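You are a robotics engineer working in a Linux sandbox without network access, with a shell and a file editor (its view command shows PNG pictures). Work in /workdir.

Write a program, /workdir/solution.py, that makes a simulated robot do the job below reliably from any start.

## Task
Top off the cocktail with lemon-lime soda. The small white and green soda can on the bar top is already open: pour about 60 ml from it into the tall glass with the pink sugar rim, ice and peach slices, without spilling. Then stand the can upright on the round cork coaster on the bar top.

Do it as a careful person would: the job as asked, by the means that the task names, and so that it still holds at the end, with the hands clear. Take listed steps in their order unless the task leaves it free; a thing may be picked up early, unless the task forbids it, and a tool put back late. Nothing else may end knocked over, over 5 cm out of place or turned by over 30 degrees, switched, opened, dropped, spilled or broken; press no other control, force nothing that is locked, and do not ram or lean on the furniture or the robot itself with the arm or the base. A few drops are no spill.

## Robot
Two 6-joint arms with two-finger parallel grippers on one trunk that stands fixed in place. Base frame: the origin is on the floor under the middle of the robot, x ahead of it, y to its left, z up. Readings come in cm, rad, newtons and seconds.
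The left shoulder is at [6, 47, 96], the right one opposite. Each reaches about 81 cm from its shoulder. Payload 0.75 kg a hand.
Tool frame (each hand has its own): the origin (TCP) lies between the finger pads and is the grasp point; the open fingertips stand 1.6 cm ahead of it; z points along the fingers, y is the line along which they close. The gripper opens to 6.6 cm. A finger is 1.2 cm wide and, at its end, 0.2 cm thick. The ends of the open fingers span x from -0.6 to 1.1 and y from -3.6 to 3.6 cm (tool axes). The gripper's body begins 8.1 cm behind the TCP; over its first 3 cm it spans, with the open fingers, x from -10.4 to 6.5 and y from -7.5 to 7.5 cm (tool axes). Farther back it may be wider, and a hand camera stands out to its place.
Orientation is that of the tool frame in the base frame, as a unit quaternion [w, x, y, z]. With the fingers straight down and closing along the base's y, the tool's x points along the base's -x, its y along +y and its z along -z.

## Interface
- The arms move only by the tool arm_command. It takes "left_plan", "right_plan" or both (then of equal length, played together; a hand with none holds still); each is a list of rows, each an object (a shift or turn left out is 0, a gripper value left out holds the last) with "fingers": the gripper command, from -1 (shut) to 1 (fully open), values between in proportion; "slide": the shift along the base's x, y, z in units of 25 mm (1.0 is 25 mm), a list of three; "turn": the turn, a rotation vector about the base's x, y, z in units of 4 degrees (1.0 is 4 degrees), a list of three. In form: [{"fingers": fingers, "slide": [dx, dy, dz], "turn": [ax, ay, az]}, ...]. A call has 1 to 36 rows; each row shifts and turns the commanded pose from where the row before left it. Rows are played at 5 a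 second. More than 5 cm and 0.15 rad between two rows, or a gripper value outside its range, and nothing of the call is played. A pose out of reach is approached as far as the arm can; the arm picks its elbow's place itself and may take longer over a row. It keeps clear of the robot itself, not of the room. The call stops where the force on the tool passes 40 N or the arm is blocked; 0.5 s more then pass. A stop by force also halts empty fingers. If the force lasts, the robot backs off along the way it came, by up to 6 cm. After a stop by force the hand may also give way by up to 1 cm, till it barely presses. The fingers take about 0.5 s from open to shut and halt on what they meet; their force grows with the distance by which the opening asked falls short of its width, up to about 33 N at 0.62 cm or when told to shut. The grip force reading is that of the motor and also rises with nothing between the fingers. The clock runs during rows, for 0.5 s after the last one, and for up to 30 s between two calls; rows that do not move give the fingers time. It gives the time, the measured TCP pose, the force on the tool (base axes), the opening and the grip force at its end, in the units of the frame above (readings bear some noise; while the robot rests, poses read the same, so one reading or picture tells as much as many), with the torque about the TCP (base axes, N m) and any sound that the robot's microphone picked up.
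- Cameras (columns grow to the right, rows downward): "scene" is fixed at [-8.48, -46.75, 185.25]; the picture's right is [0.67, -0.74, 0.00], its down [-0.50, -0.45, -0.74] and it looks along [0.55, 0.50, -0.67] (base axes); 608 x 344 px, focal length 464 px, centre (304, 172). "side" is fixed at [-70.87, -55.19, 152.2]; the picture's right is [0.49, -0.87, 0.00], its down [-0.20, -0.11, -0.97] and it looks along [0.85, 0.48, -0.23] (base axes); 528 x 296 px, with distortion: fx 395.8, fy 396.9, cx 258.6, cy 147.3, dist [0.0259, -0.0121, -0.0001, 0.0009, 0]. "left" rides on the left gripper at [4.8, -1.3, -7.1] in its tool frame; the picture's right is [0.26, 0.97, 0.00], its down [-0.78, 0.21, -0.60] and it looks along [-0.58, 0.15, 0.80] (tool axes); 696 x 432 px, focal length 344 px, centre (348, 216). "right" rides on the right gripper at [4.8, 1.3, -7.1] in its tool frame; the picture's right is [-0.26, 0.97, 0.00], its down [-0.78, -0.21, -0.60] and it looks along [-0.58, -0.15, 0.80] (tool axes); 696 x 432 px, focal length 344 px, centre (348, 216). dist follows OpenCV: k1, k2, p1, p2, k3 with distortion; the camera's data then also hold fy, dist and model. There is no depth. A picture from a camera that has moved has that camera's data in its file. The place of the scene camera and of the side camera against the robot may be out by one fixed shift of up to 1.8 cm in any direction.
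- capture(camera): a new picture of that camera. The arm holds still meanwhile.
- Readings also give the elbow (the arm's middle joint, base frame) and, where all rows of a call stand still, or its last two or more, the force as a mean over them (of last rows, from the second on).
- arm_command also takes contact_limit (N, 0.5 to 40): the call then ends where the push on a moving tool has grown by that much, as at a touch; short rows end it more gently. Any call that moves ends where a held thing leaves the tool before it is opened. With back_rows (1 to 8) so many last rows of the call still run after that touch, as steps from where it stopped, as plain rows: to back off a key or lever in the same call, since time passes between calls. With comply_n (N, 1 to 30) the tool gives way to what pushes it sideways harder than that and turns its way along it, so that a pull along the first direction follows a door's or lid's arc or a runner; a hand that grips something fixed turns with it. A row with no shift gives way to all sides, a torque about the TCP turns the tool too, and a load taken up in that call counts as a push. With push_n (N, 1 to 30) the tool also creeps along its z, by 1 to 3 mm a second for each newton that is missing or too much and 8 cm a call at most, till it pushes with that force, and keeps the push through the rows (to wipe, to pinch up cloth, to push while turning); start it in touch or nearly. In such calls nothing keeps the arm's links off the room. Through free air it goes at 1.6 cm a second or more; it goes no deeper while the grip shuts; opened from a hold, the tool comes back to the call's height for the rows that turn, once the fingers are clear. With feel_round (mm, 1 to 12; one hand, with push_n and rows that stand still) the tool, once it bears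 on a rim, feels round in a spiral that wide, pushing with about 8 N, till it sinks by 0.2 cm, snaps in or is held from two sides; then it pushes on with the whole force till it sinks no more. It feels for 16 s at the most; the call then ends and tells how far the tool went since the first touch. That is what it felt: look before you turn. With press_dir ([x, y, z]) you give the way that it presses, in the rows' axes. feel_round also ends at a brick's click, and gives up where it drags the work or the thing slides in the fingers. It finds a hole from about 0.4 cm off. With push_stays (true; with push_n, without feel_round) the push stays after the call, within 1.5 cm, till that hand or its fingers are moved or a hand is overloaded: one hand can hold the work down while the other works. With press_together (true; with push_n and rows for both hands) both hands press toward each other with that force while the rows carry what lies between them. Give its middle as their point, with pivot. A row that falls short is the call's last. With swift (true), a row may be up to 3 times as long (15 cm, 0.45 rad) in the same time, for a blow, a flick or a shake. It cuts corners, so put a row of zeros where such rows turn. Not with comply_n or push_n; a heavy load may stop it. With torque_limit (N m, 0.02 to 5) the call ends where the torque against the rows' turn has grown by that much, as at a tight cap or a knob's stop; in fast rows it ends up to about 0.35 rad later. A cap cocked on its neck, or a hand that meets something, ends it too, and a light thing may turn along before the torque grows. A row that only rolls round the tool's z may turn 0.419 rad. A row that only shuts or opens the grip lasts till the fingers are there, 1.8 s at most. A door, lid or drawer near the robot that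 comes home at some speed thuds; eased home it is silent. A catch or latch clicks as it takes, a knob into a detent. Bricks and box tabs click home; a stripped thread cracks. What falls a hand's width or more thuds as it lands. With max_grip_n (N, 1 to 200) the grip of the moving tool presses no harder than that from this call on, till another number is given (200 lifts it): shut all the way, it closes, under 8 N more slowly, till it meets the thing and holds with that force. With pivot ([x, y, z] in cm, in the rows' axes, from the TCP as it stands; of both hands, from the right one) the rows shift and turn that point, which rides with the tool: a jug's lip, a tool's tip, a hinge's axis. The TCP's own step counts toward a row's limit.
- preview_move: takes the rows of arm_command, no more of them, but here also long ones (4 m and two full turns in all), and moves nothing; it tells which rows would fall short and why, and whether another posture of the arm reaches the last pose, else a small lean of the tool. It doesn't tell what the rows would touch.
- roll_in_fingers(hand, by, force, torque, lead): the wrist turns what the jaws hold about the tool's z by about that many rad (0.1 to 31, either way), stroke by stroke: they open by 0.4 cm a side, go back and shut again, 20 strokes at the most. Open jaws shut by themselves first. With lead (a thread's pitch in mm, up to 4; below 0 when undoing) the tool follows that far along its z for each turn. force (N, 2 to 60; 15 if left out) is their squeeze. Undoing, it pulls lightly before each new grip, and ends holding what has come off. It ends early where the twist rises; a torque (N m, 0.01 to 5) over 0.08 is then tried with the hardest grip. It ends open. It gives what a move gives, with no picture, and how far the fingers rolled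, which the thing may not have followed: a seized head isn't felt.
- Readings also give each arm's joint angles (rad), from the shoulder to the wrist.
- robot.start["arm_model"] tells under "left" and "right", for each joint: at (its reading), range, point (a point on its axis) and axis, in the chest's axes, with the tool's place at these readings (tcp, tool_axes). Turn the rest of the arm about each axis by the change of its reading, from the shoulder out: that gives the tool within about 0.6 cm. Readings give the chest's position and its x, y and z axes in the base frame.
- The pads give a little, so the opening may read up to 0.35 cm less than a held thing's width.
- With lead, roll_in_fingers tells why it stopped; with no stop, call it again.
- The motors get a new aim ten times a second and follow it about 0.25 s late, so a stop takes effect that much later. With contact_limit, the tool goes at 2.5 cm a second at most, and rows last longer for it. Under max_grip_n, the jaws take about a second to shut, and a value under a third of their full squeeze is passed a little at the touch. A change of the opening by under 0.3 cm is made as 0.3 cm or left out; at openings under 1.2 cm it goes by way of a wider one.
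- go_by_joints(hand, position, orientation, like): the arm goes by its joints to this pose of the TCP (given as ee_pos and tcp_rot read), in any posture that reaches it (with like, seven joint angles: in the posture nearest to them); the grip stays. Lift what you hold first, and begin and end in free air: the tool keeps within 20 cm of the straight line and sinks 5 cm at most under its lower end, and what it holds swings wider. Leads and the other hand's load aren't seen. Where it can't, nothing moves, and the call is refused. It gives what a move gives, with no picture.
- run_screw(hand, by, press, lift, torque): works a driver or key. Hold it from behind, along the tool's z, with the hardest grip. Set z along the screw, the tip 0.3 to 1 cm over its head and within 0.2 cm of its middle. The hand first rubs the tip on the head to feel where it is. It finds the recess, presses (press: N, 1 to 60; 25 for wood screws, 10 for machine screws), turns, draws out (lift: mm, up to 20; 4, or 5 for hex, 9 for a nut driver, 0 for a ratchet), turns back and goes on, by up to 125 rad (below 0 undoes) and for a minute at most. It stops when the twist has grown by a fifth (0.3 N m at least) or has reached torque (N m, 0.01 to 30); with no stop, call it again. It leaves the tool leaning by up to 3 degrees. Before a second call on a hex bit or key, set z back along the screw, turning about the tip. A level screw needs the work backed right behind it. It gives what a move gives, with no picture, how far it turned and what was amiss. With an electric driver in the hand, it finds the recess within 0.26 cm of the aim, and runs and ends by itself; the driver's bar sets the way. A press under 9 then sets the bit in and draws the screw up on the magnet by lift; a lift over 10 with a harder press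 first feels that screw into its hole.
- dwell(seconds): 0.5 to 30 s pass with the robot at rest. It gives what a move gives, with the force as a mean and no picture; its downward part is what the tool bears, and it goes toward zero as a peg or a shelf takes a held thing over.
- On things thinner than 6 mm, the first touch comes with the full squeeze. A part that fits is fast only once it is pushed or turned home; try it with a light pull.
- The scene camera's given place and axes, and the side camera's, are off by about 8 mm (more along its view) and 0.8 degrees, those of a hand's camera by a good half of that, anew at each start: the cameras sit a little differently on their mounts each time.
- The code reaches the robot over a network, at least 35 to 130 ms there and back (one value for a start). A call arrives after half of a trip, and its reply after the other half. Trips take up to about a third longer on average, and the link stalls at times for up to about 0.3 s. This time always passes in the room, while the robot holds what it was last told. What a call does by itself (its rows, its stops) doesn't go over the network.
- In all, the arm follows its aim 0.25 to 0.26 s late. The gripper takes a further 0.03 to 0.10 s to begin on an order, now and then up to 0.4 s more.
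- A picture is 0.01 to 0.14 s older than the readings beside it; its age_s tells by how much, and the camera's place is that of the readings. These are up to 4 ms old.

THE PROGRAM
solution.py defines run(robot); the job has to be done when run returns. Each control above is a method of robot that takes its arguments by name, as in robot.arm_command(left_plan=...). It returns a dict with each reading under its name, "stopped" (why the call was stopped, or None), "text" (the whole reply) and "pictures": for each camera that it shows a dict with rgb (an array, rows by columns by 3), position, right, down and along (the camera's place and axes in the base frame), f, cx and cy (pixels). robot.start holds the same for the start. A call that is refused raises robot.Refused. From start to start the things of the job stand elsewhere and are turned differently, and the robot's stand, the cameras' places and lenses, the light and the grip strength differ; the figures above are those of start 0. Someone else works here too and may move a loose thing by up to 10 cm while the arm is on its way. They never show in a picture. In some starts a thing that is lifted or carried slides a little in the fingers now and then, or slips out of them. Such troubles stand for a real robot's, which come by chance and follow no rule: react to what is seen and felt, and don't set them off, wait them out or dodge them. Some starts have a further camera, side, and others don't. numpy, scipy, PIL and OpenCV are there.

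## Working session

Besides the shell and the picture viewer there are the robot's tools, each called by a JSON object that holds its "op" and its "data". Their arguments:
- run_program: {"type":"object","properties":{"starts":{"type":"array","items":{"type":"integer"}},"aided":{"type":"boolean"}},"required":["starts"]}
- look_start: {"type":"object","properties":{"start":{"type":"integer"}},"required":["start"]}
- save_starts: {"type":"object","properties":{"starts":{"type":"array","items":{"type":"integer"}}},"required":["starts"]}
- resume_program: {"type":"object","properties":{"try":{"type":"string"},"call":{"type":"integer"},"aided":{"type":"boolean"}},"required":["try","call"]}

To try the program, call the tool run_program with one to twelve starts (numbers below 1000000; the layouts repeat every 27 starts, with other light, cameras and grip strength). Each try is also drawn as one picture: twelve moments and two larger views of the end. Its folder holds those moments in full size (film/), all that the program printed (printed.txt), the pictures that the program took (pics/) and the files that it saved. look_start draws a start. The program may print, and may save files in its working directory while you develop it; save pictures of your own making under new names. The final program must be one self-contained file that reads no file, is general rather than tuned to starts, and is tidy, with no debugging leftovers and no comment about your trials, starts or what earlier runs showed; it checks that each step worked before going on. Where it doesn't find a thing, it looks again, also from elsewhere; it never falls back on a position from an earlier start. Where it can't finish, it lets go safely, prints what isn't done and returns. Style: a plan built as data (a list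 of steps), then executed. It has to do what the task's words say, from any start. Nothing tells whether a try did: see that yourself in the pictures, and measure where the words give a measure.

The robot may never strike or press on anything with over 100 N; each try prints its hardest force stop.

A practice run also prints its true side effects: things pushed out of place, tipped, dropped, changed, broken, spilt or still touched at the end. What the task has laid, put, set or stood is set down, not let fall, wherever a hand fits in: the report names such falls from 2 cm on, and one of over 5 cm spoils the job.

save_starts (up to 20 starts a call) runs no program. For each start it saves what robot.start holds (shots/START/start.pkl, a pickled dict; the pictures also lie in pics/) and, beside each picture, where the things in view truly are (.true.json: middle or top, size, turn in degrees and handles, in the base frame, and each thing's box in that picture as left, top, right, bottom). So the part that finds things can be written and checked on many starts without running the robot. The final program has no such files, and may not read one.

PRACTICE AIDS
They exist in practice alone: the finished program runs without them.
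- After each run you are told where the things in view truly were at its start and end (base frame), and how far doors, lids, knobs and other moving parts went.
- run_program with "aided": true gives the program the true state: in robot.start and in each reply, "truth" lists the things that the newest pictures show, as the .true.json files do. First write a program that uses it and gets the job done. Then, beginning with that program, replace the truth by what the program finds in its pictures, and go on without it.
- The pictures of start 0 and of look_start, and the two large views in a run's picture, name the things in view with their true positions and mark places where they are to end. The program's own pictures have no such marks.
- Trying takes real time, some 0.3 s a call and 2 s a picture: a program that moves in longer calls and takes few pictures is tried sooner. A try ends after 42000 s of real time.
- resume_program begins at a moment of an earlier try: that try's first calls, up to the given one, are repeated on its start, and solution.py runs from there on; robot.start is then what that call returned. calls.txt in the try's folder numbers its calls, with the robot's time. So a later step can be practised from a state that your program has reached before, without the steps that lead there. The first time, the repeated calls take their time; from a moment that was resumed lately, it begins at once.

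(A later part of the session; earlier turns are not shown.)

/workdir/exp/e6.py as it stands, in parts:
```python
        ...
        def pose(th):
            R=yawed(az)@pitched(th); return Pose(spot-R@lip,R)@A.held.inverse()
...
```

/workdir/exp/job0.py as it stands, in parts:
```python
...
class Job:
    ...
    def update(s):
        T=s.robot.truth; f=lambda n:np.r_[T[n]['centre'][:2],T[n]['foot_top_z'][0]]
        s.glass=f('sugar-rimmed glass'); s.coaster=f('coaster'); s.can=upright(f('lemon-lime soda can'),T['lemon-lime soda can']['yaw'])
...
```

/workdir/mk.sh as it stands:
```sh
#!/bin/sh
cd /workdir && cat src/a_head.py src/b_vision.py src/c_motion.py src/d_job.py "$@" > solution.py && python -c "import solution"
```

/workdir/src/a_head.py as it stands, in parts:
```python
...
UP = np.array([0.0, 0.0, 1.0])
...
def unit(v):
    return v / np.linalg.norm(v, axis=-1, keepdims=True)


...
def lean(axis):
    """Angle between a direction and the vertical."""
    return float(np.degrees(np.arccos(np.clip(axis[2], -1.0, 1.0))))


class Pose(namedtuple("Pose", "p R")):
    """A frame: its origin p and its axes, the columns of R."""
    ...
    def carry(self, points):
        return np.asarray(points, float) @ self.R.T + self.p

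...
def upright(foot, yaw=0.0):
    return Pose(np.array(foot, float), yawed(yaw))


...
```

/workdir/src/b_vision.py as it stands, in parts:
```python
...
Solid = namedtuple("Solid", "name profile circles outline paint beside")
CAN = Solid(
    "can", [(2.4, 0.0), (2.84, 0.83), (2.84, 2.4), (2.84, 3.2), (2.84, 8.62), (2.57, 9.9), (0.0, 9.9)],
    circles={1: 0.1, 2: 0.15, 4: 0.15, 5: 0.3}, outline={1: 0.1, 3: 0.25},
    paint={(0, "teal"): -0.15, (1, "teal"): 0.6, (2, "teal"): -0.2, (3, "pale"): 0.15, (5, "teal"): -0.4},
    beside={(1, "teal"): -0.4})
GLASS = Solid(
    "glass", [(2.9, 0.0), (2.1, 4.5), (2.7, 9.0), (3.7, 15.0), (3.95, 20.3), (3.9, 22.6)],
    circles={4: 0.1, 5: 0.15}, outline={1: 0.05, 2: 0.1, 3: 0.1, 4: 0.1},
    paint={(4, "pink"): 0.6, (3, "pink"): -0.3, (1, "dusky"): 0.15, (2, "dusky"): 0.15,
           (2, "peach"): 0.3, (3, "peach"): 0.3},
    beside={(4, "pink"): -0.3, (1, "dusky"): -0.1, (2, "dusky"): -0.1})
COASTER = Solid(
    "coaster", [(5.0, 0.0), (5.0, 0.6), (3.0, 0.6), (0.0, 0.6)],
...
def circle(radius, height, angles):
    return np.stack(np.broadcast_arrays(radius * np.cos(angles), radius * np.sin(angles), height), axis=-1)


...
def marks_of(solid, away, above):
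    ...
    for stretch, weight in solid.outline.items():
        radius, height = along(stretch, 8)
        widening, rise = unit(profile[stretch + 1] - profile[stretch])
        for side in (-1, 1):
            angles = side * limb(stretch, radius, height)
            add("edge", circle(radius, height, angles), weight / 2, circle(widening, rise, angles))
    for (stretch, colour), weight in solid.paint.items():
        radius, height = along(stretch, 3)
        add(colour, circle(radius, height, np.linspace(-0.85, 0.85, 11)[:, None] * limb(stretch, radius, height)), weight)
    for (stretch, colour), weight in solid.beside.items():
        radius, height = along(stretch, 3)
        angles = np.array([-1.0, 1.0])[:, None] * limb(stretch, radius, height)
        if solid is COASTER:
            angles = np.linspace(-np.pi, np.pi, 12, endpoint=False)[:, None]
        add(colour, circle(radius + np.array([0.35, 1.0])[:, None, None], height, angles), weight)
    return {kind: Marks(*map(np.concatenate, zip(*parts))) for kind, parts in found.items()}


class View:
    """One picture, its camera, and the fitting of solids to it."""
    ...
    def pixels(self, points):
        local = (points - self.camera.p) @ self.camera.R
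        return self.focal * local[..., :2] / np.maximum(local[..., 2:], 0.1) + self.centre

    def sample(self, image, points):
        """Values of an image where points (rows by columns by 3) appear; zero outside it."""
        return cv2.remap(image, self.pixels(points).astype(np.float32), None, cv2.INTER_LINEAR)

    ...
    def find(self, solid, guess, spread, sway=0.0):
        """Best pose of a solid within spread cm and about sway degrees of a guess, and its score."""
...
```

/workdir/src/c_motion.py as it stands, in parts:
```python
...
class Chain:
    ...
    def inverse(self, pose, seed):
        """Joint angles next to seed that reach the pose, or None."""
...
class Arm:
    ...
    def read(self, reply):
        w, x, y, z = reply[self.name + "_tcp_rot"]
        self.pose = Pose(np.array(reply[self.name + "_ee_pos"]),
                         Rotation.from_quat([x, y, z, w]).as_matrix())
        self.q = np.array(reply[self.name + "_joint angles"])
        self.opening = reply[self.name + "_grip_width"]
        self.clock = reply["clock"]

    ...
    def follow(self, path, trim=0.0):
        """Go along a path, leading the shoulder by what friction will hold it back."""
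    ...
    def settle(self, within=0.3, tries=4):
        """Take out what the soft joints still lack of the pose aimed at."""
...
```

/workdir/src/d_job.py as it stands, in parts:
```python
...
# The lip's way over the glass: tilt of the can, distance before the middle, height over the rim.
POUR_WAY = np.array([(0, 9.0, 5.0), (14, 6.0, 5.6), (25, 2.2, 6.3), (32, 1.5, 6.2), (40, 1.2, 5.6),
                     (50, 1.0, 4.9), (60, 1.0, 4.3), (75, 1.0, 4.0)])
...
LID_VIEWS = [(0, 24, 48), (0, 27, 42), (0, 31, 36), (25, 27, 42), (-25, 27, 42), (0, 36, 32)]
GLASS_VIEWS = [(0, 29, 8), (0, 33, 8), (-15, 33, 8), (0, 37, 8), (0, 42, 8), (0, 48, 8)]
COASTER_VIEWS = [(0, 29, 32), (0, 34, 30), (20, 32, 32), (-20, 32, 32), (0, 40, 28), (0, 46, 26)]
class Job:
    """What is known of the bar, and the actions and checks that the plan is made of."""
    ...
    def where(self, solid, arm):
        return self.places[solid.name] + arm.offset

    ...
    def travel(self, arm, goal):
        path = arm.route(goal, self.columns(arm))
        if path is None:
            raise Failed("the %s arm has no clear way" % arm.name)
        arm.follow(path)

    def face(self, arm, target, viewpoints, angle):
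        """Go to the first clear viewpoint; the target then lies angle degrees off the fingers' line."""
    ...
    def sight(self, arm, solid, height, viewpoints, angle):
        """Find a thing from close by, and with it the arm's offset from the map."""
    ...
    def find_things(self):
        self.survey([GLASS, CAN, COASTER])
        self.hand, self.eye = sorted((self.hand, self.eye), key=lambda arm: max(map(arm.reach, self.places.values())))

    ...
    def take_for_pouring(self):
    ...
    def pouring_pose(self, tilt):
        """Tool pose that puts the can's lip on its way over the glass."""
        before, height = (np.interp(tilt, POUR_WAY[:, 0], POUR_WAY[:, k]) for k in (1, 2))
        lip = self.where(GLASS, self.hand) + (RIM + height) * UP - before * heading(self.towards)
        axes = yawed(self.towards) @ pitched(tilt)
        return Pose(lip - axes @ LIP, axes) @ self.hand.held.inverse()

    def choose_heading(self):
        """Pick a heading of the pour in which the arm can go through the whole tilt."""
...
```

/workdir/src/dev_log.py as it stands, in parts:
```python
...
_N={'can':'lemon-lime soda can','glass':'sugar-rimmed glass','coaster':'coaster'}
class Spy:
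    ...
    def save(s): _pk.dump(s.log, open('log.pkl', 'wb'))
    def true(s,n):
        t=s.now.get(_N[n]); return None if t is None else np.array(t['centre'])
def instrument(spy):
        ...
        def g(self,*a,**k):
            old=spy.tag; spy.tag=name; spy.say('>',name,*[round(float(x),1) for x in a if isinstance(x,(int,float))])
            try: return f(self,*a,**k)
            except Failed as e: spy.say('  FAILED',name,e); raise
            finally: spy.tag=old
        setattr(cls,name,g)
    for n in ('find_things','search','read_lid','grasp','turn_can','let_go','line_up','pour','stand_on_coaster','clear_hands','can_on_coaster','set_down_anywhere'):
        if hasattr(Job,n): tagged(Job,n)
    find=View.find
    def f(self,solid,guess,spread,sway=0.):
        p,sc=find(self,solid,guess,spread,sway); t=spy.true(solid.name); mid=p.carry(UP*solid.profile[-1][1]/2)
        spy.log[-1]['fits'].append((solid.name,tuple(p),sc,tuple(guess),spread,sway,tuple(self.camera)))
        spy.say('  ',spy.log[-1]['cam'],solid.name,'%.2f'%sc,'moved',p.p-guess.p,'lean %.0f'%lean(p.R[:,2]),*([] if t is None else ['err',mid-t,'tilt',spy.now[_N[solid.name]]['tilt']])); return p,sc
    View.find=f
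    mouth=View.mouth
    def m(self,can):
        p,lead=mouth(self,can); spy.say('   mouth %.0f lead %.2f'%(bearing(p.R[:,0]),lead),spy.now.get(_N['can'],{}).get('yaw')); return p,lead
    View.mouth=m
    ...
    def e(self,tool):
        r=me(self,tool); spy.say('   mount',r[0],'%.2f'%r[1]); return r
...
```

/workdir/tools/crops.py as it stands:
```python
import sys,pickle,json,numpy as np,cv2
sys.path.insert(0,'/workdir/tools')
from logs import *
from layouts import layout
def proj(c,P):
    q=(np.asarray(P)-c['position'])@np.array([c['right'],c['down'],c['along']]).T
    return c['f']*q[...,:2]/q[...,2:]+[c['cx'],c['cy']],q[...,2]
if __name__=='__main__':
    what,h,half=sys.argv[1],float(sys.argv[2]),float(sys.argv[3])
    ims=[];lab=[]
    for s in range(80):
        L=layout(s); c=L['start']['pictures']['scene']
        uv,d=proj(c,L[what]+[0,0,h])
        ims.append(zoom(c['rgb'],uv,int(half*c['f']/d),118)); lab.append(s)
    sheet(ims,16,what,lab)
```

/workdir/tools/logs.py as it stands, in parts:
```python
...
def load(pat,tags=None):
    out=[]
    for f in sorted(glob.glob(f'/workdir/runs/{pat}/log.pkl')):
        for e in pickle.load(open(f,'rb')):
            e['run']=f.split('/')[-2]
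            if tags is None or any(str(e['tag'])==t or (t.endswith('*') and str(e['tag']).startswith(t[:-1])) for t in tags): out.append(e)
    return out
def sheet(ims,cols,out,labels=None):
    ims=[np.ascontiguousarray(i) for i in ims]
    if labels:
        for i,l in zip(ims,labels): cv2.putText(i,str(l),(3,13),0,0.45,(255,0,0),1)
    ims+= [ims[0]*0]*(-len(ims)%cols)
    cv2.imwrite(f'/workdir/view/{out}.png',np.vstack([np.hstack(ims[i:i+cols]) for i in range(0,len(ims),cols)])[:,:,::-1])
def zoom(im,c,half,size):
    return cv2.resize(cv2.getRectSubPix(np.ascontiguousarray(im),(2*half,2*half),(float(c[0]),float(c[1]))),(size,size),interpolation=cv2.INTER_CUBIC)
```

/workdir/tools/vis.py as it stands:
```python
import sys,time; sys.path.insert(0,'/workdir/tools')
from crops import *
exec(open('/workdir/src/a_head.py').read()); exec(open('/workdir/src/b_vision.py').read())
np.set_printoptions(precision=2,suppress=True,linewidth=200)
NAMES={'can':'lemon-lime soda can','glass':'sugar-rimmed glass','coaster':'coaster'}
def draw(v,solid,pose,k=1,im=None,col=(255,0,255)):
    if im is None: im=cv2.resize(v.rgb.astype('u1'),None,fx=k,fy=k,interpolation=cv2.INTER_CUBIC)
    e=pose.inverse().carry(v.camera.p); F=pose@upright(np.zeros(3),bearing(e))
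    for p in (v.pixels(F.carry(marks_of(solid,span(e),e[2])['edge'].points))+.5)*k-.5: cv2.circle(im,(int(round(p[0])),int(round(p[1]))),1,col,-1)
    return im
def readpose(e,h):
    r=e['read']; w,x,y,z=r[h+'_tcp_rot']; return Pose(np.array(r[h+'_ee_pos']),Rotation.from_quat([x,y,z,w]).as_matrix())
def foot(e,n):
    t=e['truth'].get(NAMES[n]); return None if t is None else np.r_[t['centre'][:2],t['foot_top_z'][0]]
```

View /workdir/view/a.png

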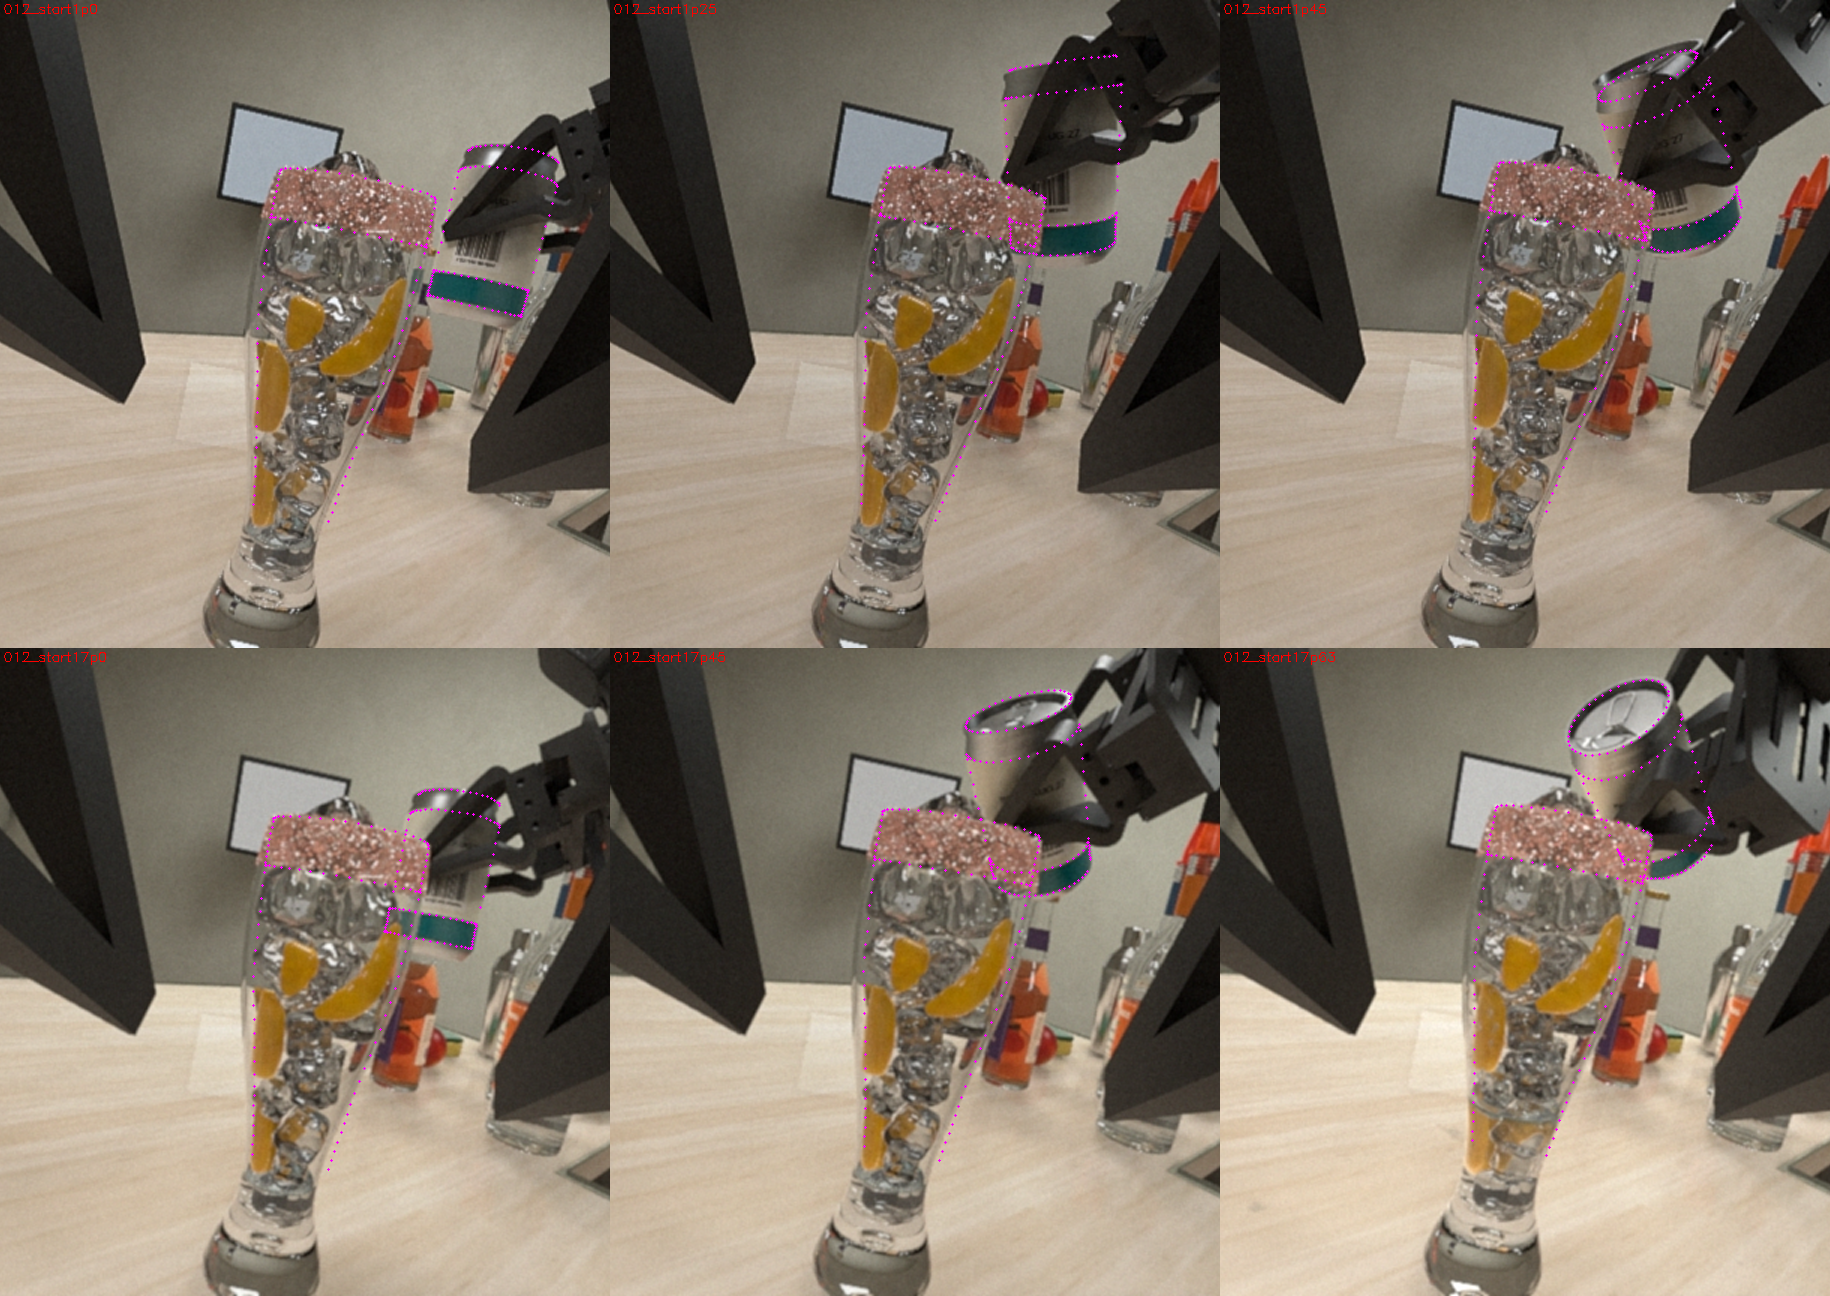

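```bash
cd /workdir && cat > /tmp/p.py <<'E'
import sys; sys.path.insert(0,'/workdir/tools')
from vis import *
ims=[]
for run in('012_start1','012_start17'):
    L=load(run,['p0','p14','p25','p30','p34','p38']); v=View(L[0]['pic'])
    errs=[Pose(*e['fits'][1][1]).carry(4.95*UP)-e['truth'][NAMES['can']]['centre'] for e in L]; err=np.median(errs,0)
    G=Pose(*L[0]['fits'][0][1]); top=foot(L[0],'glass')+err+21.5*UP
    k=np.linalg.norm(top-v.camera.p)/np.linalg.norm(G.carry(21.5*UP)-v.camera.p); print(err,k)
    top=v.camera.p+k*(G.carry(21.5*UP)-v.camera.p)
    avg=np.mean([e['pic']['rgb'] for e in L],0).astype('f4')
    # axis through the middle of the foot
    d=unit((v.camera.p-top)*[1,1,0]); s=np.cross(UP,d); best=None
    u,z=np.meshgrid(np.arange(-5,5.001,1/40),np.arange(25,-2,-1/40))
    for a in np.arange(-.1,.1,.004):
        ax=unit(UP+a*s); s2=np.cross(ax,d); im=v.sample(avg,top+u[...,None]*s2+(z[...,None]-21.5)*ax)
        part=im[840:960,:,1]; c=np.abs(part-part[:,::-1])[:,60:-60].mean()
        if best is None or c<best[0]: best=(c,a,im)
    im=best[2].astype('u1'); print(best[:2], v.camera.p-top)
    for zz in range(0,24):
        for uu in range(-4,5): cv2.circle(im,(200+40*uu,(25-zz)*40),2 if zz%5==0 else 1,(255,0,0),-1)
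    ims.append(im)
sheet(ims,2,'a')
E
python /tmp/p.py
```

```text
[-0.04 -0.36 -0.17] 0.9221021517406821
(np.float32(15.964185), np.float64(0.024000000000000105)) [-16.55  18.19  -2.93]
[-0.02 -0.34  0.6 ] 0.9316658154088509
(np.float32(16.709528), np.float64(0.00800000000000009)) [-17.51  17.74  -2.97]
```

View /workdir/view/a.png

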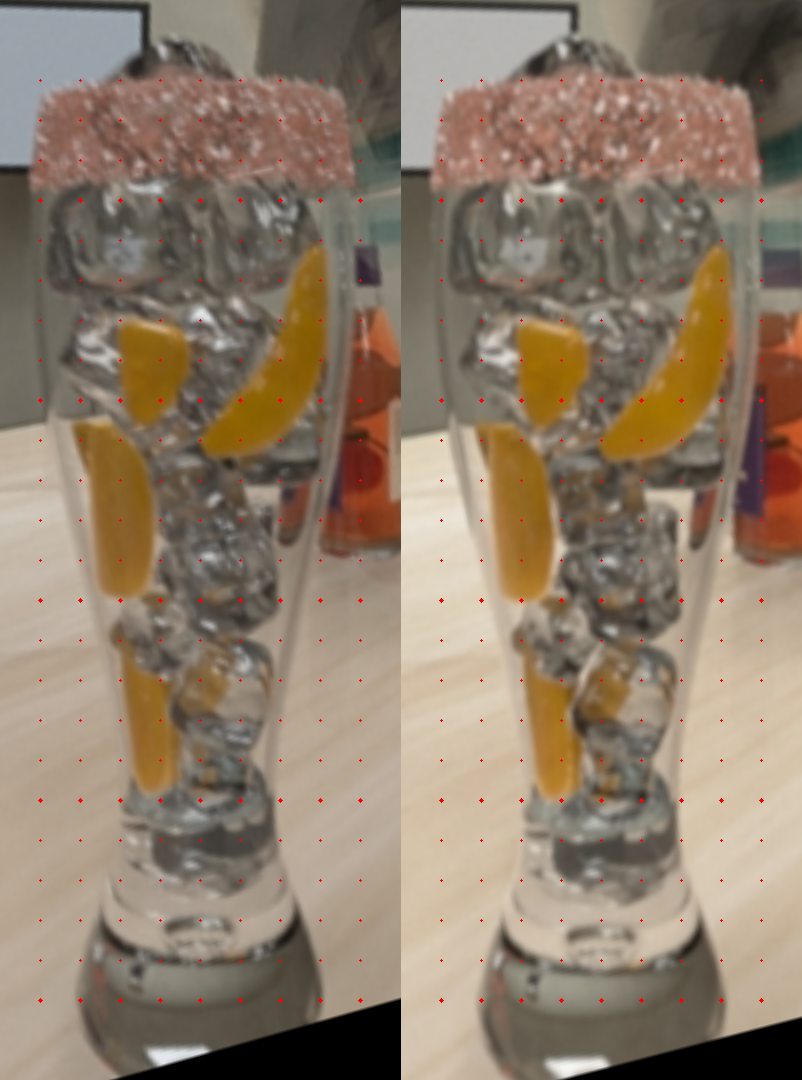

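```bash
cd /workdir && python - <<'E'
s=open('src/b_vision.py').read()
a=s.index('GLASS = Solid('); b=s.index('COASTER = Solid(')
s=s[:a]+'''GLASS = Solid(
    "glass", [(3.0, 0.0), (3.0, 0.5), (1.95, 4.3), (2.2, 8.0), (3.05, 12.0), (3.8, 16.0), (3.97, 20.35), (3.7, 22.7)],
    circles={1: 0.1, 6: 0.1, 7: 0.15}, outline={1: 0.1, 3: 0.04, 4: 0.04, 5: 0.04, 6: 0.15},
    paint={(6, "pink"): 0.6, (5, "pink"): -0.3, (2, "dusky"): 0.15, (3, "dusky"): 0.15,
           (3, "peach"): 0.3, (4, "peach"): 0.3},
    beside={(6, "pink"): -0.4, (2, "dusky"): -0.1, (3, "dusky"): -0.1})
'''+s[b:]
s=s.replace("np.array([0.35, 1.0])","np.array([0.2, 0.9])").replace("np.linspace(-0.85, 0.85, 11)","np.linspace(-0.88, 0.88, 11)")
open('src/b_vision.py','w').write(s)
E
cat > tools/t_glass.py <<'E'
from vis import *
ims=[];lab=[]
for run in sorted({e['run'] for e in load(sys.argv[1],['p0'])}):
    L=load(run,['p*']); out=[]
    for e in L[::2]:
        v=View(e['pic']); g=foot(e,'glass'); G,sc=v.find(GLASS,upright(g),(4,4,3),4)
        felt=Pose(*e['notes']['felt']); t=np.array(e['truth'][NAMES['can']]['centre']); 
        guess=Pose(t-g-felt.R@(4.95*UP),felt.R)
        can,s2=v.find(CAN,G@guess,(1,1,1),4); can=G.inverse()@can
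        out.append(np.r_[can.carry(4.95*UP)-(t-g),lean(can.R[:,2])-e['truth'][NAMES['can']]['tilt'],sc,s2,lean(G.R[:,2]),G.carry(21.5*UP)-g-21.5*UP])
    ims.append(draw(v,CAN,G@can,1.5,draw(v,GLASS,G,1.5))[::-1,::-1][:,220:830]); lab.append(run)
    out=np.array(out); print(run,'mean',out.mean(0),'\n    sd',out.std(0))
sheet(ims,3,'a',lab)
E
cd tools && python t_glass.py '012*'
```

```text
012_start1 mean [-0.42  0.54 -0.2   0.23  1.06  0.84  2.28  0.63 -1.38  0.1 ] 
    sd [0.26 0.35 0.19 2.14 0.02 0.13 0.75 0.46 0.74 0.15]
012_start17 mean [-0.14  0.43 -0.28 -0.17  1.09  0.66  1.19  0.03 -0.52  0.65] 
    sd [0.15 0.29 0.12 1.02 0.02 0.07 0.78 0.13 0.22 0.03]
```

View /workdir/view/a.png

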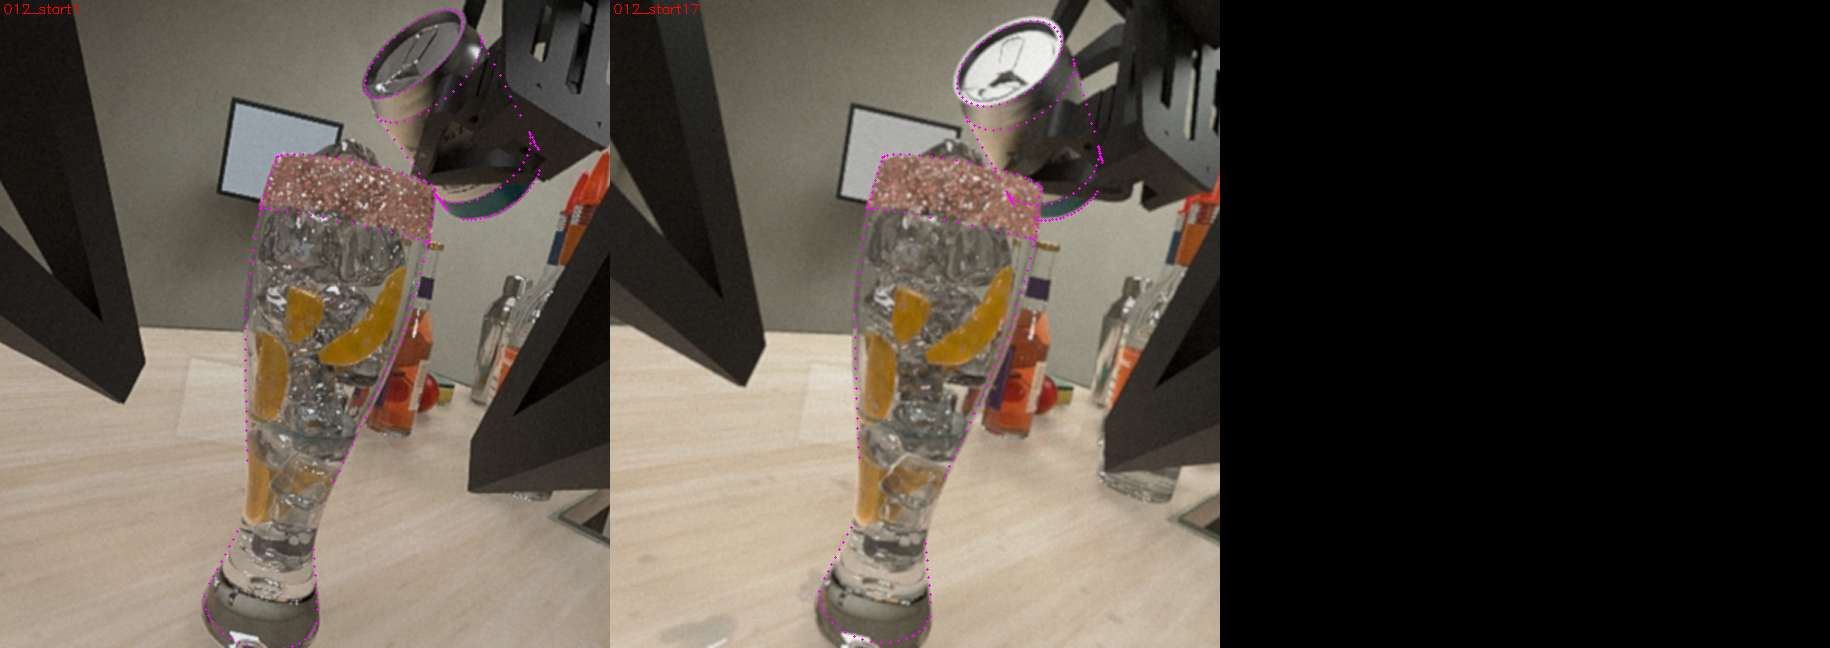

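```bash
cd /workdir && cat > /tmp/p.py <<'E'
import sys; sys.path.insert(0,'/workdir/tools')
from vis import *
ims=[];lab=[]
for run in('012_start1','012_start17'):
    L=load(run,['p54','p57','p60','p63','p66','p69','p72'])
    for e in L[1:]:
        v=View(e['pic']); c=v.pixels(foot(e,'glass')+24*UP); ims.append(zoom(e['pic']['rgb'],c,62,310)[::-1,::-1]); lab.append(e['run']+e['tag'])
sheet(ims,6,'a',lab)
a=cv2.imread('/workdir/view/a.png')
b=np.hstack([cv2.resize(load(r,['back'])[-1]['pic']['rgb'][::-1,::-1,::-1],(930,577)) for r in('012_start1','012_start17')])
cv2.imwrite('/workdir/view/a.png',np.vstack([a,b]))
E
python /tmp/p.py
```

```text
(no output)
```

View /workdir/view/a.png

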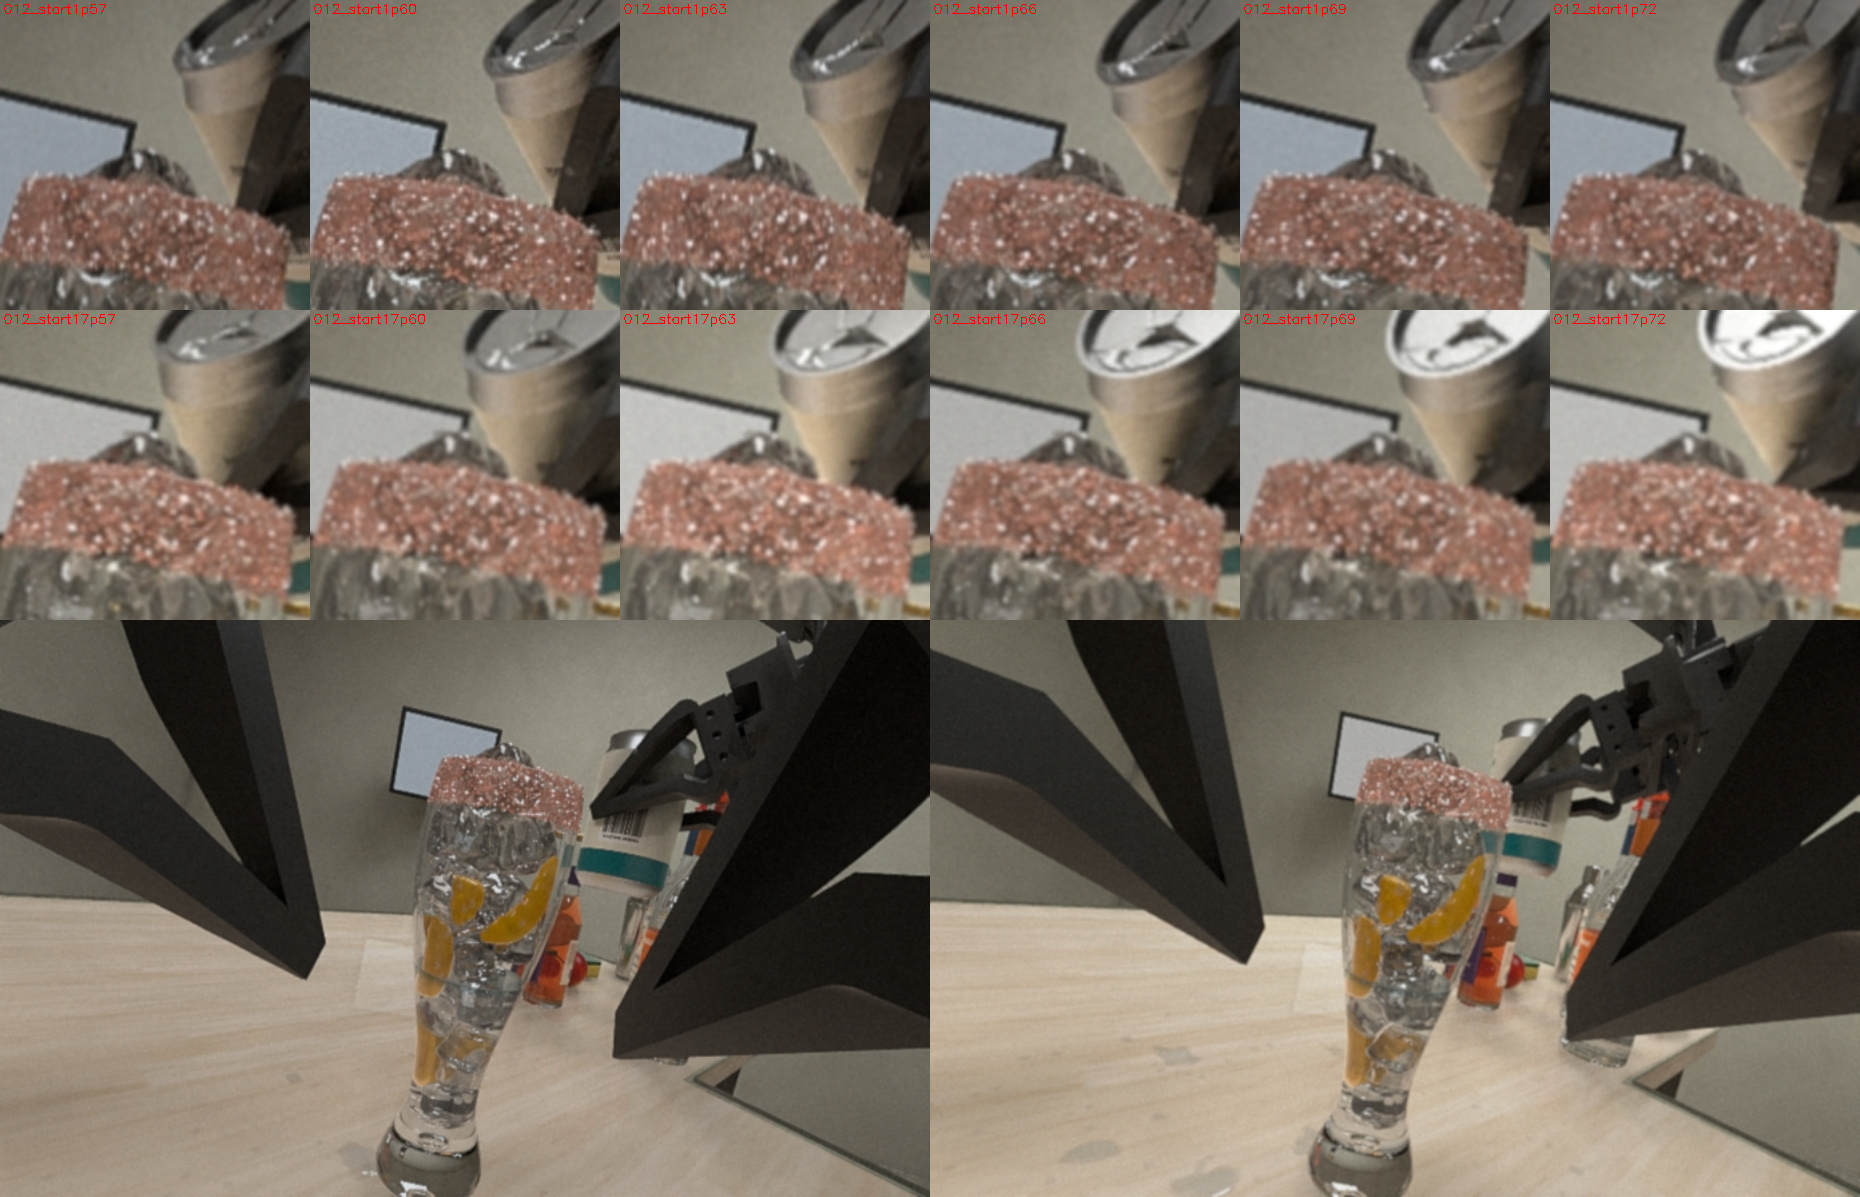

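```bash
cd /workdir && ls -la --time-style=full-iso runs/012_start1/ runs/012_start17 | awk '{print $7,$9}' | tr '\n' ' '; sed -n '1,3p;30,34p' runs/012_start17/calls.txt | cut -c1-150
python - <<'E'
s=open('src/dev_log.py').read()
s=s.replace("spy.log[-1]['fits']","self.entry['fits']").replace("spy.log[-1]['cam']","self.entry['cam']").replace("t=spy.true(solid.name);","T=self.entry['truth'].get(_N[solid.name]); t=T and np.array(T['centre']);").replace("spy.now[_N[solid.name]]['tilt']","T['tilt']").replace("spy.now.get(_N['can'],{}).get('yaw')","self.entry['truth'].get(_N['can'],{}).get('yaw')")
s=s.replace("    find=View.find\n","    init=View.__init__\n    def i(self,*a):\n        init(self,*a); self.entry=spy.log[-1]\n    View.__init__=i\n    find=View.find\n")
s+='''def checkpoint(j,name,**more):
    r=j.robot; j.robot=j.hand.robot=j.eye.robot=None
    def plain(x):
        if isinstance(x,Pose): return ('POSE',x.p,x.R)
        if isinstance(x,(Job,Arm,Chain)): return ('OBJ',type(x).__name__,{k:plain(v) for k,v in x.__dict__.items()})
        return x
    _pk.dump((plain(j),{k:plain(v) for k,v in more.items()}),open(name+'.ck','wb')); j.robot=j.hand.robot=j.eye.robot=r; print('checkpoint',name,'after call',r.n)
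def restore(robot,path):
    def real(x):
        if isinstance(x,tuple) and len(x) and isinstance(x[0],str) and x[0]=='POSE': return Pose(x[1],x[2])
        if isinstance(x,tuple) and len(x) and isinstance(x[0],str) and x[0]=='OBJ':
            o=object.__new__(globals()[x[1]]); o.__dict__.update({k:real(v) for k,v in x[2].items()}); return o
        return x
    j,more=_pk.load(open(path,'rb')); j=real(j); j.robot=j.hand.robot=j.eye.robot=robot; return j,{k:real(v) for k,v in more.items()}
'''
open('src/dev_log.py','w').write(s)
s=open('src/d_job.py').read()
s=s.replace("GLASS_VIEWS = [(0, 29, 8), (0, 33, 8), (-15, 33, 8), (0, 37, 8), (0, 42, 8), (0, 48, 8)]","GLASS_VIEWS = [(0, 32, 5), (-15, 33, 5), (0, 36, 5), (0, 40, 5), (0, 44, 5), (0, 48, 5)]")
s=s.replace("(0, 9.0, 5.0), (14, 6.0, 5.6)","(0, 10.5, 5.0), (14, 6.0, 5.6)")
open('src/d_job.py','w').write(s)
E
cat > exp/e8.py <<'E'
def truth_fix(robot,j):
    A=j.hand; felt=A.pose@A.held; mid=4.95*UP; t=robot.true('can'); g=robot.true('glass')
    if t is not None and g is not None: A.offset=felt.carry(mid)-(t-g+11.3*UP)-j.places['glass']
def stage(robot):
    j=Job(robot); j.find_things(); A=j.hand
    for _ in range(3):
        try: j.take_for_pouring(); break
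        except Failed as e: print(e)
    j.choose_heading(); j.travel(A,j.pouring_pose(0)); A.settle()
    robot.tag='eye'
    view,G=j.sight(j.eye,GLASS,15.5,GLASS_VIEWS,36)
    j.face(j.eye,G.p+15.5*UP,GLASS_VIEWS,36)
    G,sc=j.view(j.eye).find(GLASS,upright(G.p),(4,4,3),4)
    return j,G
def step(robot,j,G,last,tilt,rate=1.5,wait=1.0):
    A=j.hand; robot.tag='p%d'%tilt
    A.follow([j.pouring_pose(t) for t in np.linspace(last,tilt,int((tilt-last)/rate)+2)[1:]])
    if tilt<31: A.settle()
    elif wait: robot.dwell(seconds=wait)
    robot.notes=dict(felt=tuple(A.pose@A.held),G=j.where(GLASS,A),towards=j.towards,tilt=tilt)
    j.view(j.eye); truth_fix(robot,j)
def run(robot):
    robot=Spy(robot); instrument(robot)
    try:
        j,G=stage(robot); A=j.hand; last=0
        for tilt in [0,0,14,25,30]: step(robot,j,G,last,tilt); last=tilt
        checkpoint(j,'staged',G=G)
        for tilt in [34,38,42,45,48,51,54,57,60,63,66,69]: step(robot,j,G,last,tilt,wait=0.0); last=tilt
        robot.tag='back'
        A.follow([j.pouring_pose(t) for t in np.linspace(last,0,25)[1:]]); j.view(j.eye); robot.capture(camera='scene')
    except Exception: _tb.print_exc()
    finally: robot.save()
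E
./mk.sh src/dev_log.py exp/e8.py
```

```text
    21:42:52.570989297 . 21:34:43.502965917 .. 00:00:00.000000000 calls.txt 21:41:45.062986070 dev.txt 21:42:52.554989297 film 00:00:00.000000000 film.png 21:42:24.906987975 log.pkl 21:42:24.880096605 pics 21:34:43.843003777 printed.txt 21:34:43.511413543 solution.py       21:42:06.446987092 . 21:34:43.502965917 .. 00:00:00.000000000 calls.txt 21:40:54.370983647 dev.txt 21:42:06.434987092 film 00:00:00.000000000 film.png 21:41:37.878985727 log.pkl 21:41:37.856657734 pics 21:34:42.846045071 printed.txt 21:34:42.493238716 solution.py 1 0.1 s capture
2 4.9 s arm_command
3 5.0 s capture
30 44.3 s capture
31 46.2 s arm_command
32 46.2 s capture
33 49.6 s arm_command
34 50.4 s arm_command
```

{"op": "run_program", "data": {"starts": [17,3,4,8], "aided": true}}

```text
start 17: the program ran to its end; ended at 75 s after 69 calls; force stops 0; side effects: soda is still touched; picture: runs/013_start17/film.png
truly, at the start (base frame, cm): lemon-lime soda can middle [45.6, -27.8, 99.4], turned 129.0 degrees; sugar-rimmed glass middle [54.4, -11.2, 105.8], turned 90.0 degrees; coaster middle [31.0, 10.7, 94.8], turned -164.0 degrees; ring pull middle [46.1, -28.5, 104.2], turned to -0.0 degrees (shut 0.0, open 85.0); pour spout middle [56.0, -46.8, 124.6], turned 114.0 degrees; peach vodka bottle middle [56.0, -46.8, 108.8], turned 114.0 degrees; paper straw middle [57.2, 49.9, 105.3], turned -165.0 degrees; paper straw middle [57.3, 52.1, 105.3], turned 154.0 degrees; paper straw middle [57.8, 48.8, 105.3], turned -132.0 degrees; paper straw middle [57.8, 52.9, 105.3], turned 143.0 degrees; paper straw middle [58.5, 53.5, 105.3], turned 130.0 degrees; paper straw middle [59.8, 53.9, 105.3], turned 96.0 degrees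; paper straw middle [61.8, 48.4, 105.3], turned -46.0 degrees; pint glass middle [60.1, 50.9, 102.0], turned 90.0 degrees; pour spout middle [61.0, -57.0, 125.2], turned 114.0 degrees; paper straw middle [62.5, 49.0, 105.3], turned -35.0 degrees
truly, at the end (base frame, cm): lemon-lime soda can middle [56.3, -23.7, 118.1], turned 108.0 degrees; sugar-rimmed glass middle [54.4, -11.2, 105.8], turned 90.0 degrees; coaster middle [31.0, 10.7, 94.8], turned -164.0 degrees; ring pull middle [56.9, -24.8, 122.8], turned to -0.0 degrees (shut 0.0, open 85.0); ice cube middle [55.1, -12.6, 113.8], turned 88.0 degrees; ice cube middle [53.7, -9.9, 116.6], turned 97.0 degrees; ice cube middle [52.4, -10.7, 113.9], turned 84.0 degrees; ice cube middle [55.4, -9.7, 113.8], turned 84.0 degrees; pour spout middle [56.0, -46.8, 124.6], turned 114.0 degrees; twist-off cap middle [71.5, -45.5, 117.1], turned 120.0 degrees; peach vodka bottle middle [56.0, -46.8, 108.8], turned 114.0 degrees; peach bellini bottle middle [71.5, -45.5, 105.8], turned 120.0 degrees; ice cube middle [61.4, 28.7, 99.3], turned 106.0 degrees; pour spout middle [61.0, -57.0, 125.2], turned 114.0 degrees; ice cube middle [60.4, 31.7, 99.4], turned -135.0 degrees; plain tall glass middle [73.0, 13.5, 105.8], turned 90.0 degrees
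truly, parts that move: ring pull turns from 0 (shut) to 85 (open) degrees: -0 at the start, -0 to -0 on the way, -0 at the end
checkpoint staged after call 42

start 3: the program ran to its end; ended at 131 s after 97 calls; force stops 0; side effects: soda is still touched; picture: runs/013_start3/film.png
truly, at the start (base frame, cm): lemon-lime soda can middle [33.4, -6.0, 99.4], turned -24.0 degrees; sugar-rimmed glass middle [54.4, 13.8, 105.8], turned 90.0 degrees; coaster middle [41.6, 26.3, 94.8], turned 66.0 degrees; pour spout middle [61.0, -32.0, 125.2], turned 114.0 degrees; peach slice middle [59.8, -47.0, 95.8], turned -90.0 degrees; peach schnapps bottle middle [61.0, -32.0, 109.1], turned 114.0 degrees; ice cube middle [63.5, 51.0, 101.2], turned 84.0 degrees; pour spout middle [56.0, -21.8, 124.6], turned 114.0 degrees; peach bowl middle [62.0, -47.0, 97.3], turned 90.0 degrees; peach vodka bottle middle [56.0, -21.8, 108.8], turned 114.0 degrees; ice bucket middle [63.5, 56.0, 100.5], turned 90.0 degrees; ice cube middle [64.0, 57.4, 100.6], turned 156.0 degrees; peach slice middle [64.2, -47.0, 95.8], turned 90.0 degrees; ice cube middle [53.7, 15.1, 116.6], turned 97.0 degrees; paper straw middle [57.8, 73.8, 105.3], turned -132.0 degrees; ice cube middle [67.2, 50.6, 101.5], turned 123.0 degrees
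truly, at the end (base frame, cm): lemon-lime soda can middle [55.4, 26.9, 116.9], turned -93.0 degrees; sugar-rimmed glass middle [54.4, 13.8, 105.8], turned 90.0 degrees; coaster middle [41.6, 26.3, 94.8], turned 66.0 degrees; ice cube middle [53.7, 15.1, 116.6], turned 98.0 degrees; ice cube middle [55.4, 15.3, 113.8], turned 85.0 degrees; peach vodka bottle middle [56.0, -21.8, 108.8], turned 114.0 degrees; plain tall glass middle [73.0, 38.5, 105.8], turned 90.0 degrees; pour spout middle [56.0, -21.8, 124.6], turned 114.0 degrees; peach schnapps bottle middle [61.0, -32.0, 109.1], turned 114.0 degrees; ice bucket middle [63.5, 56.0, 100.5], turned 90.0 degrees; twist-off cap middle [71.5, -20.5, 117.1], turned 120.0 degrees; ice cube middle [64.0, 57.4, 100.6], turned 156.0 degrees; peach bellini bottle middle [71.5, -20.5, 105.8], turned 120.0 degrees; ice cube middle [68.6, 57.4, 101.8], turned 89.0 degrees; pour spout middle [61.0, -32.0, 125.2], turned 114.0 degrees; ice cube middle [68.4, 60.3, 101.4], turned 127.0 degrees
truly, parts that move: ring pull turns from 0 (shut) to 85 (open) degrees: -0 at the start, -0 to -0 on the way, -0 at the end
checkpoint staged after call 70

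start 4: the program ran to its end; ended at 139 s after 90 calls; force stops 0; side effects: none; picture: runs/013_start4/film.png
truly, at the start (base frame, cm): lemon-lime soda can middle [36.8, -28.8, 99.4], turned -70.0 degrees; sugar-rimmed glass middle [54.4, -26.2, 105.8], turned 90.0 degrees; coaster middle [42.2, -5.1, 94.8], turned -150.0 degrees; ring pull middle [36.5, -28.0, 104.2], turned to -0.0 degrees (shut 0.0, open 85.0); paper straw middle [57.3, 37.1, 105.3], turned 154.0 degrees; paper straw middle [57.0, 36.3, 105.3], turned 166.0 degrees; pour spout middle [56.0, -61.8, 124.6], turned 114.0 degrees; paper straw middle [57.8, 37.9, 105.3], turned 143.0 degrees; paper straw middle [57.2, 34.9, 105.3], turned -165.0 degrees; ice cube middle [55.1, -27.6, 113.9], turned 88.0 degrees; peach vodka bottle middle [56.0, -61.8, 108.8], turned 114.0 degrees; ice cube middle [53.7, -24.9, 116.6], turned 97.0 degrees; paper straw middle [59.8, 38.9, 105.3], turned 96.0 degrees; paper straw middle [57.8, 33.8, 105.3], turned -132.0 degrees; pint glass middle [60.1, 35.9, 102.0], turned 90.0 degrees; paper straw middle [61.8, 33.4, 105.3], turned -46.0 degrees
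truly, at the end (base frame, cm): lemon-lime soda can middle [37.2, -27.4, 99.4], turned 65.0 degrees; sugar-rimmed glass middle [54.4, -26.2, 105.8], turned 90.0 degrees; coaster middle [42.2, -5.1, 94.8], turned -150.0 degrees; ice cube middle [53.7, -24.9, 116.6], turned 97.0 degrees; ice cube middle [55.1, -27.6, 113.9], turned 88.0 degrees; paper straw middle [57.3, 37.1, 105.3], turned 154.0 degrees; paper straw middle [57.0, 36.3, 105.3], turned 166.0 degrees; paper straw middle [57.8, 37.9, 105.3], turned 143.0 degrees; paper straw middle [57.2, 34.9, 105.3], turned -165.0 degrees; paper straw middle [59.8, 38.9, 105.3], turned 96.0 degrees; paper straw middle [57.8, 33.8, 105.3], turned -132.0 degrees; pint glass middle [60.1, 35.9, 102.0], turned 90.0 degrees; paper straw middle [61.8, 33.4, 105.3], turned -46.0 degrees; paper straw middle [62.5, 34.0, 105.3], turned -35.0 degrees; peach vodka bottle middle [56.0, -61.8, 108.8], turned 114.0 degrees; pour spout middle [56.0, -61.8, 124.6], turned 114.0 degrees
truly, parts that move: ring pull turns from 0 (shut) to 85 (open) degrees: -0 at the start, -0 to -0 on the way, -0 at the end
the can is not where it was
the can is not where it was
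Traceback (most recent call last):
  File "solution.py", line 897, in run
    j,G=stage(robot); A=j.hand; last=0
        ~~~~~^^^^^^^
  File "solution.py", line 881, in stage
    j.choose_heading(); j.travel(A,j.pouring_pose(0)); A.settle()
                        ~~~~~~~~^^^^^^^^^^^^^^^^^^^^^
  File "solution.py", line 630, in travel
    arm.follow(path)
    ~~~~~~~~~~^^^^^^
  File "solution.py", line 524, in follow
    self.command(rows)
    ~~~~~~~~~~~~^^^^^^
  File "solution.py", line 500, in command
    raise Failed("the can slipped out of the fingers")
<run_path>.Failed: the can slipped out of the fingers

start 8: the program ran to its end; ended at 92 s after 72 calls; force stops 0; side effects: soda is still touched; picture: runs/013_start8/film.png
truly, at the start (base frame, cm): lemon-lime soda can middle [53.7, -0.6, 99.4], turned -144.0 degrees; sugar-rimmed glass middle [64.0, 20.0, 105.8], turned 135.0 degrees; coaster middle [50.5, 15.8, 94.8], turned 150.0 degrees; ice cube middle [36.1, 51.9, 99.5], turned 139.0 degrees; ice cube middle [40.2, 49.6, 100.1], turned 93.0 degrees; ice cube middle [34.6, 56.0, 99.3], turned 148.0 degrees; ice cube middle [38.0, 54.6, 99.4], turned -90.0 degrees; ice cube middle [40.8, 53.1, 99.3], turned 151.0 degrees; ice cube middle [40.0, 57.6, 100.6], turned -159.0 degrees; ice cube middle [44.2, 52.6, 101.2], turned 129.0 degrees; ice cube middle [43.0, 50.5, 99.2], turned 153.0 degrees; ice cube middle [37.4, 58.0, 98.9], turned -166.0 degrees; paper straw middle [24.1, 64.8, 105.3], turned -87.0 degrees; ice bucket middle [40.6, 56.2, 100.5], turned 135.0 degrees; paper straw middle [22.9, 65.1, 105.3], turned -120.0 degrees; ice cube middle [36.2, 60.7, 99.1], turned 107.0 degrees
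truly, at the end (base frame, cm): lemon-lime soda can middle [65.3, 32.4, 116.4], turned -86.0 degrees; sugar-rimmed glass middle [64.0, 20.0, 105.8], turned 135.0 degrees; coaster middle [50.5, 15.8, 94.8], turned 150.0 degrees; ice cube middle [62.5, 20.3, 116.3], turned 147.0 degrees; ice cube middle [65.6, 19.5, 113.7], turned 140.0 degrees; plain tall glass middle [59.8, 50.6, 105.8], turned 135.0 degrees; ice bucket middle [40.6, 56.2, 100.5], turned 135.0 degrees; twist-off cap middle [100.4, 7.8, 117.1], turned 165.0 degrees; peach vodka bottle middle [90.4, -4.1, 108.8], turned 159.0 degrees; sugar dish middle [62.6, 69.7, 95.8], turned 135.0 degrees; pour spout middle [90.4, -4.1, 124.6], turned 159.0 degrees; peach bellini bottle middle [100.4, 7.8, 105.8], turned 165.0 degrees
truly, parts that move: ring pull turns from 0 (shut) to 85 (open) degrees: -0 at the start, -0 to -0 on the way, -0 at the end
checkpoint staged after call 45
```

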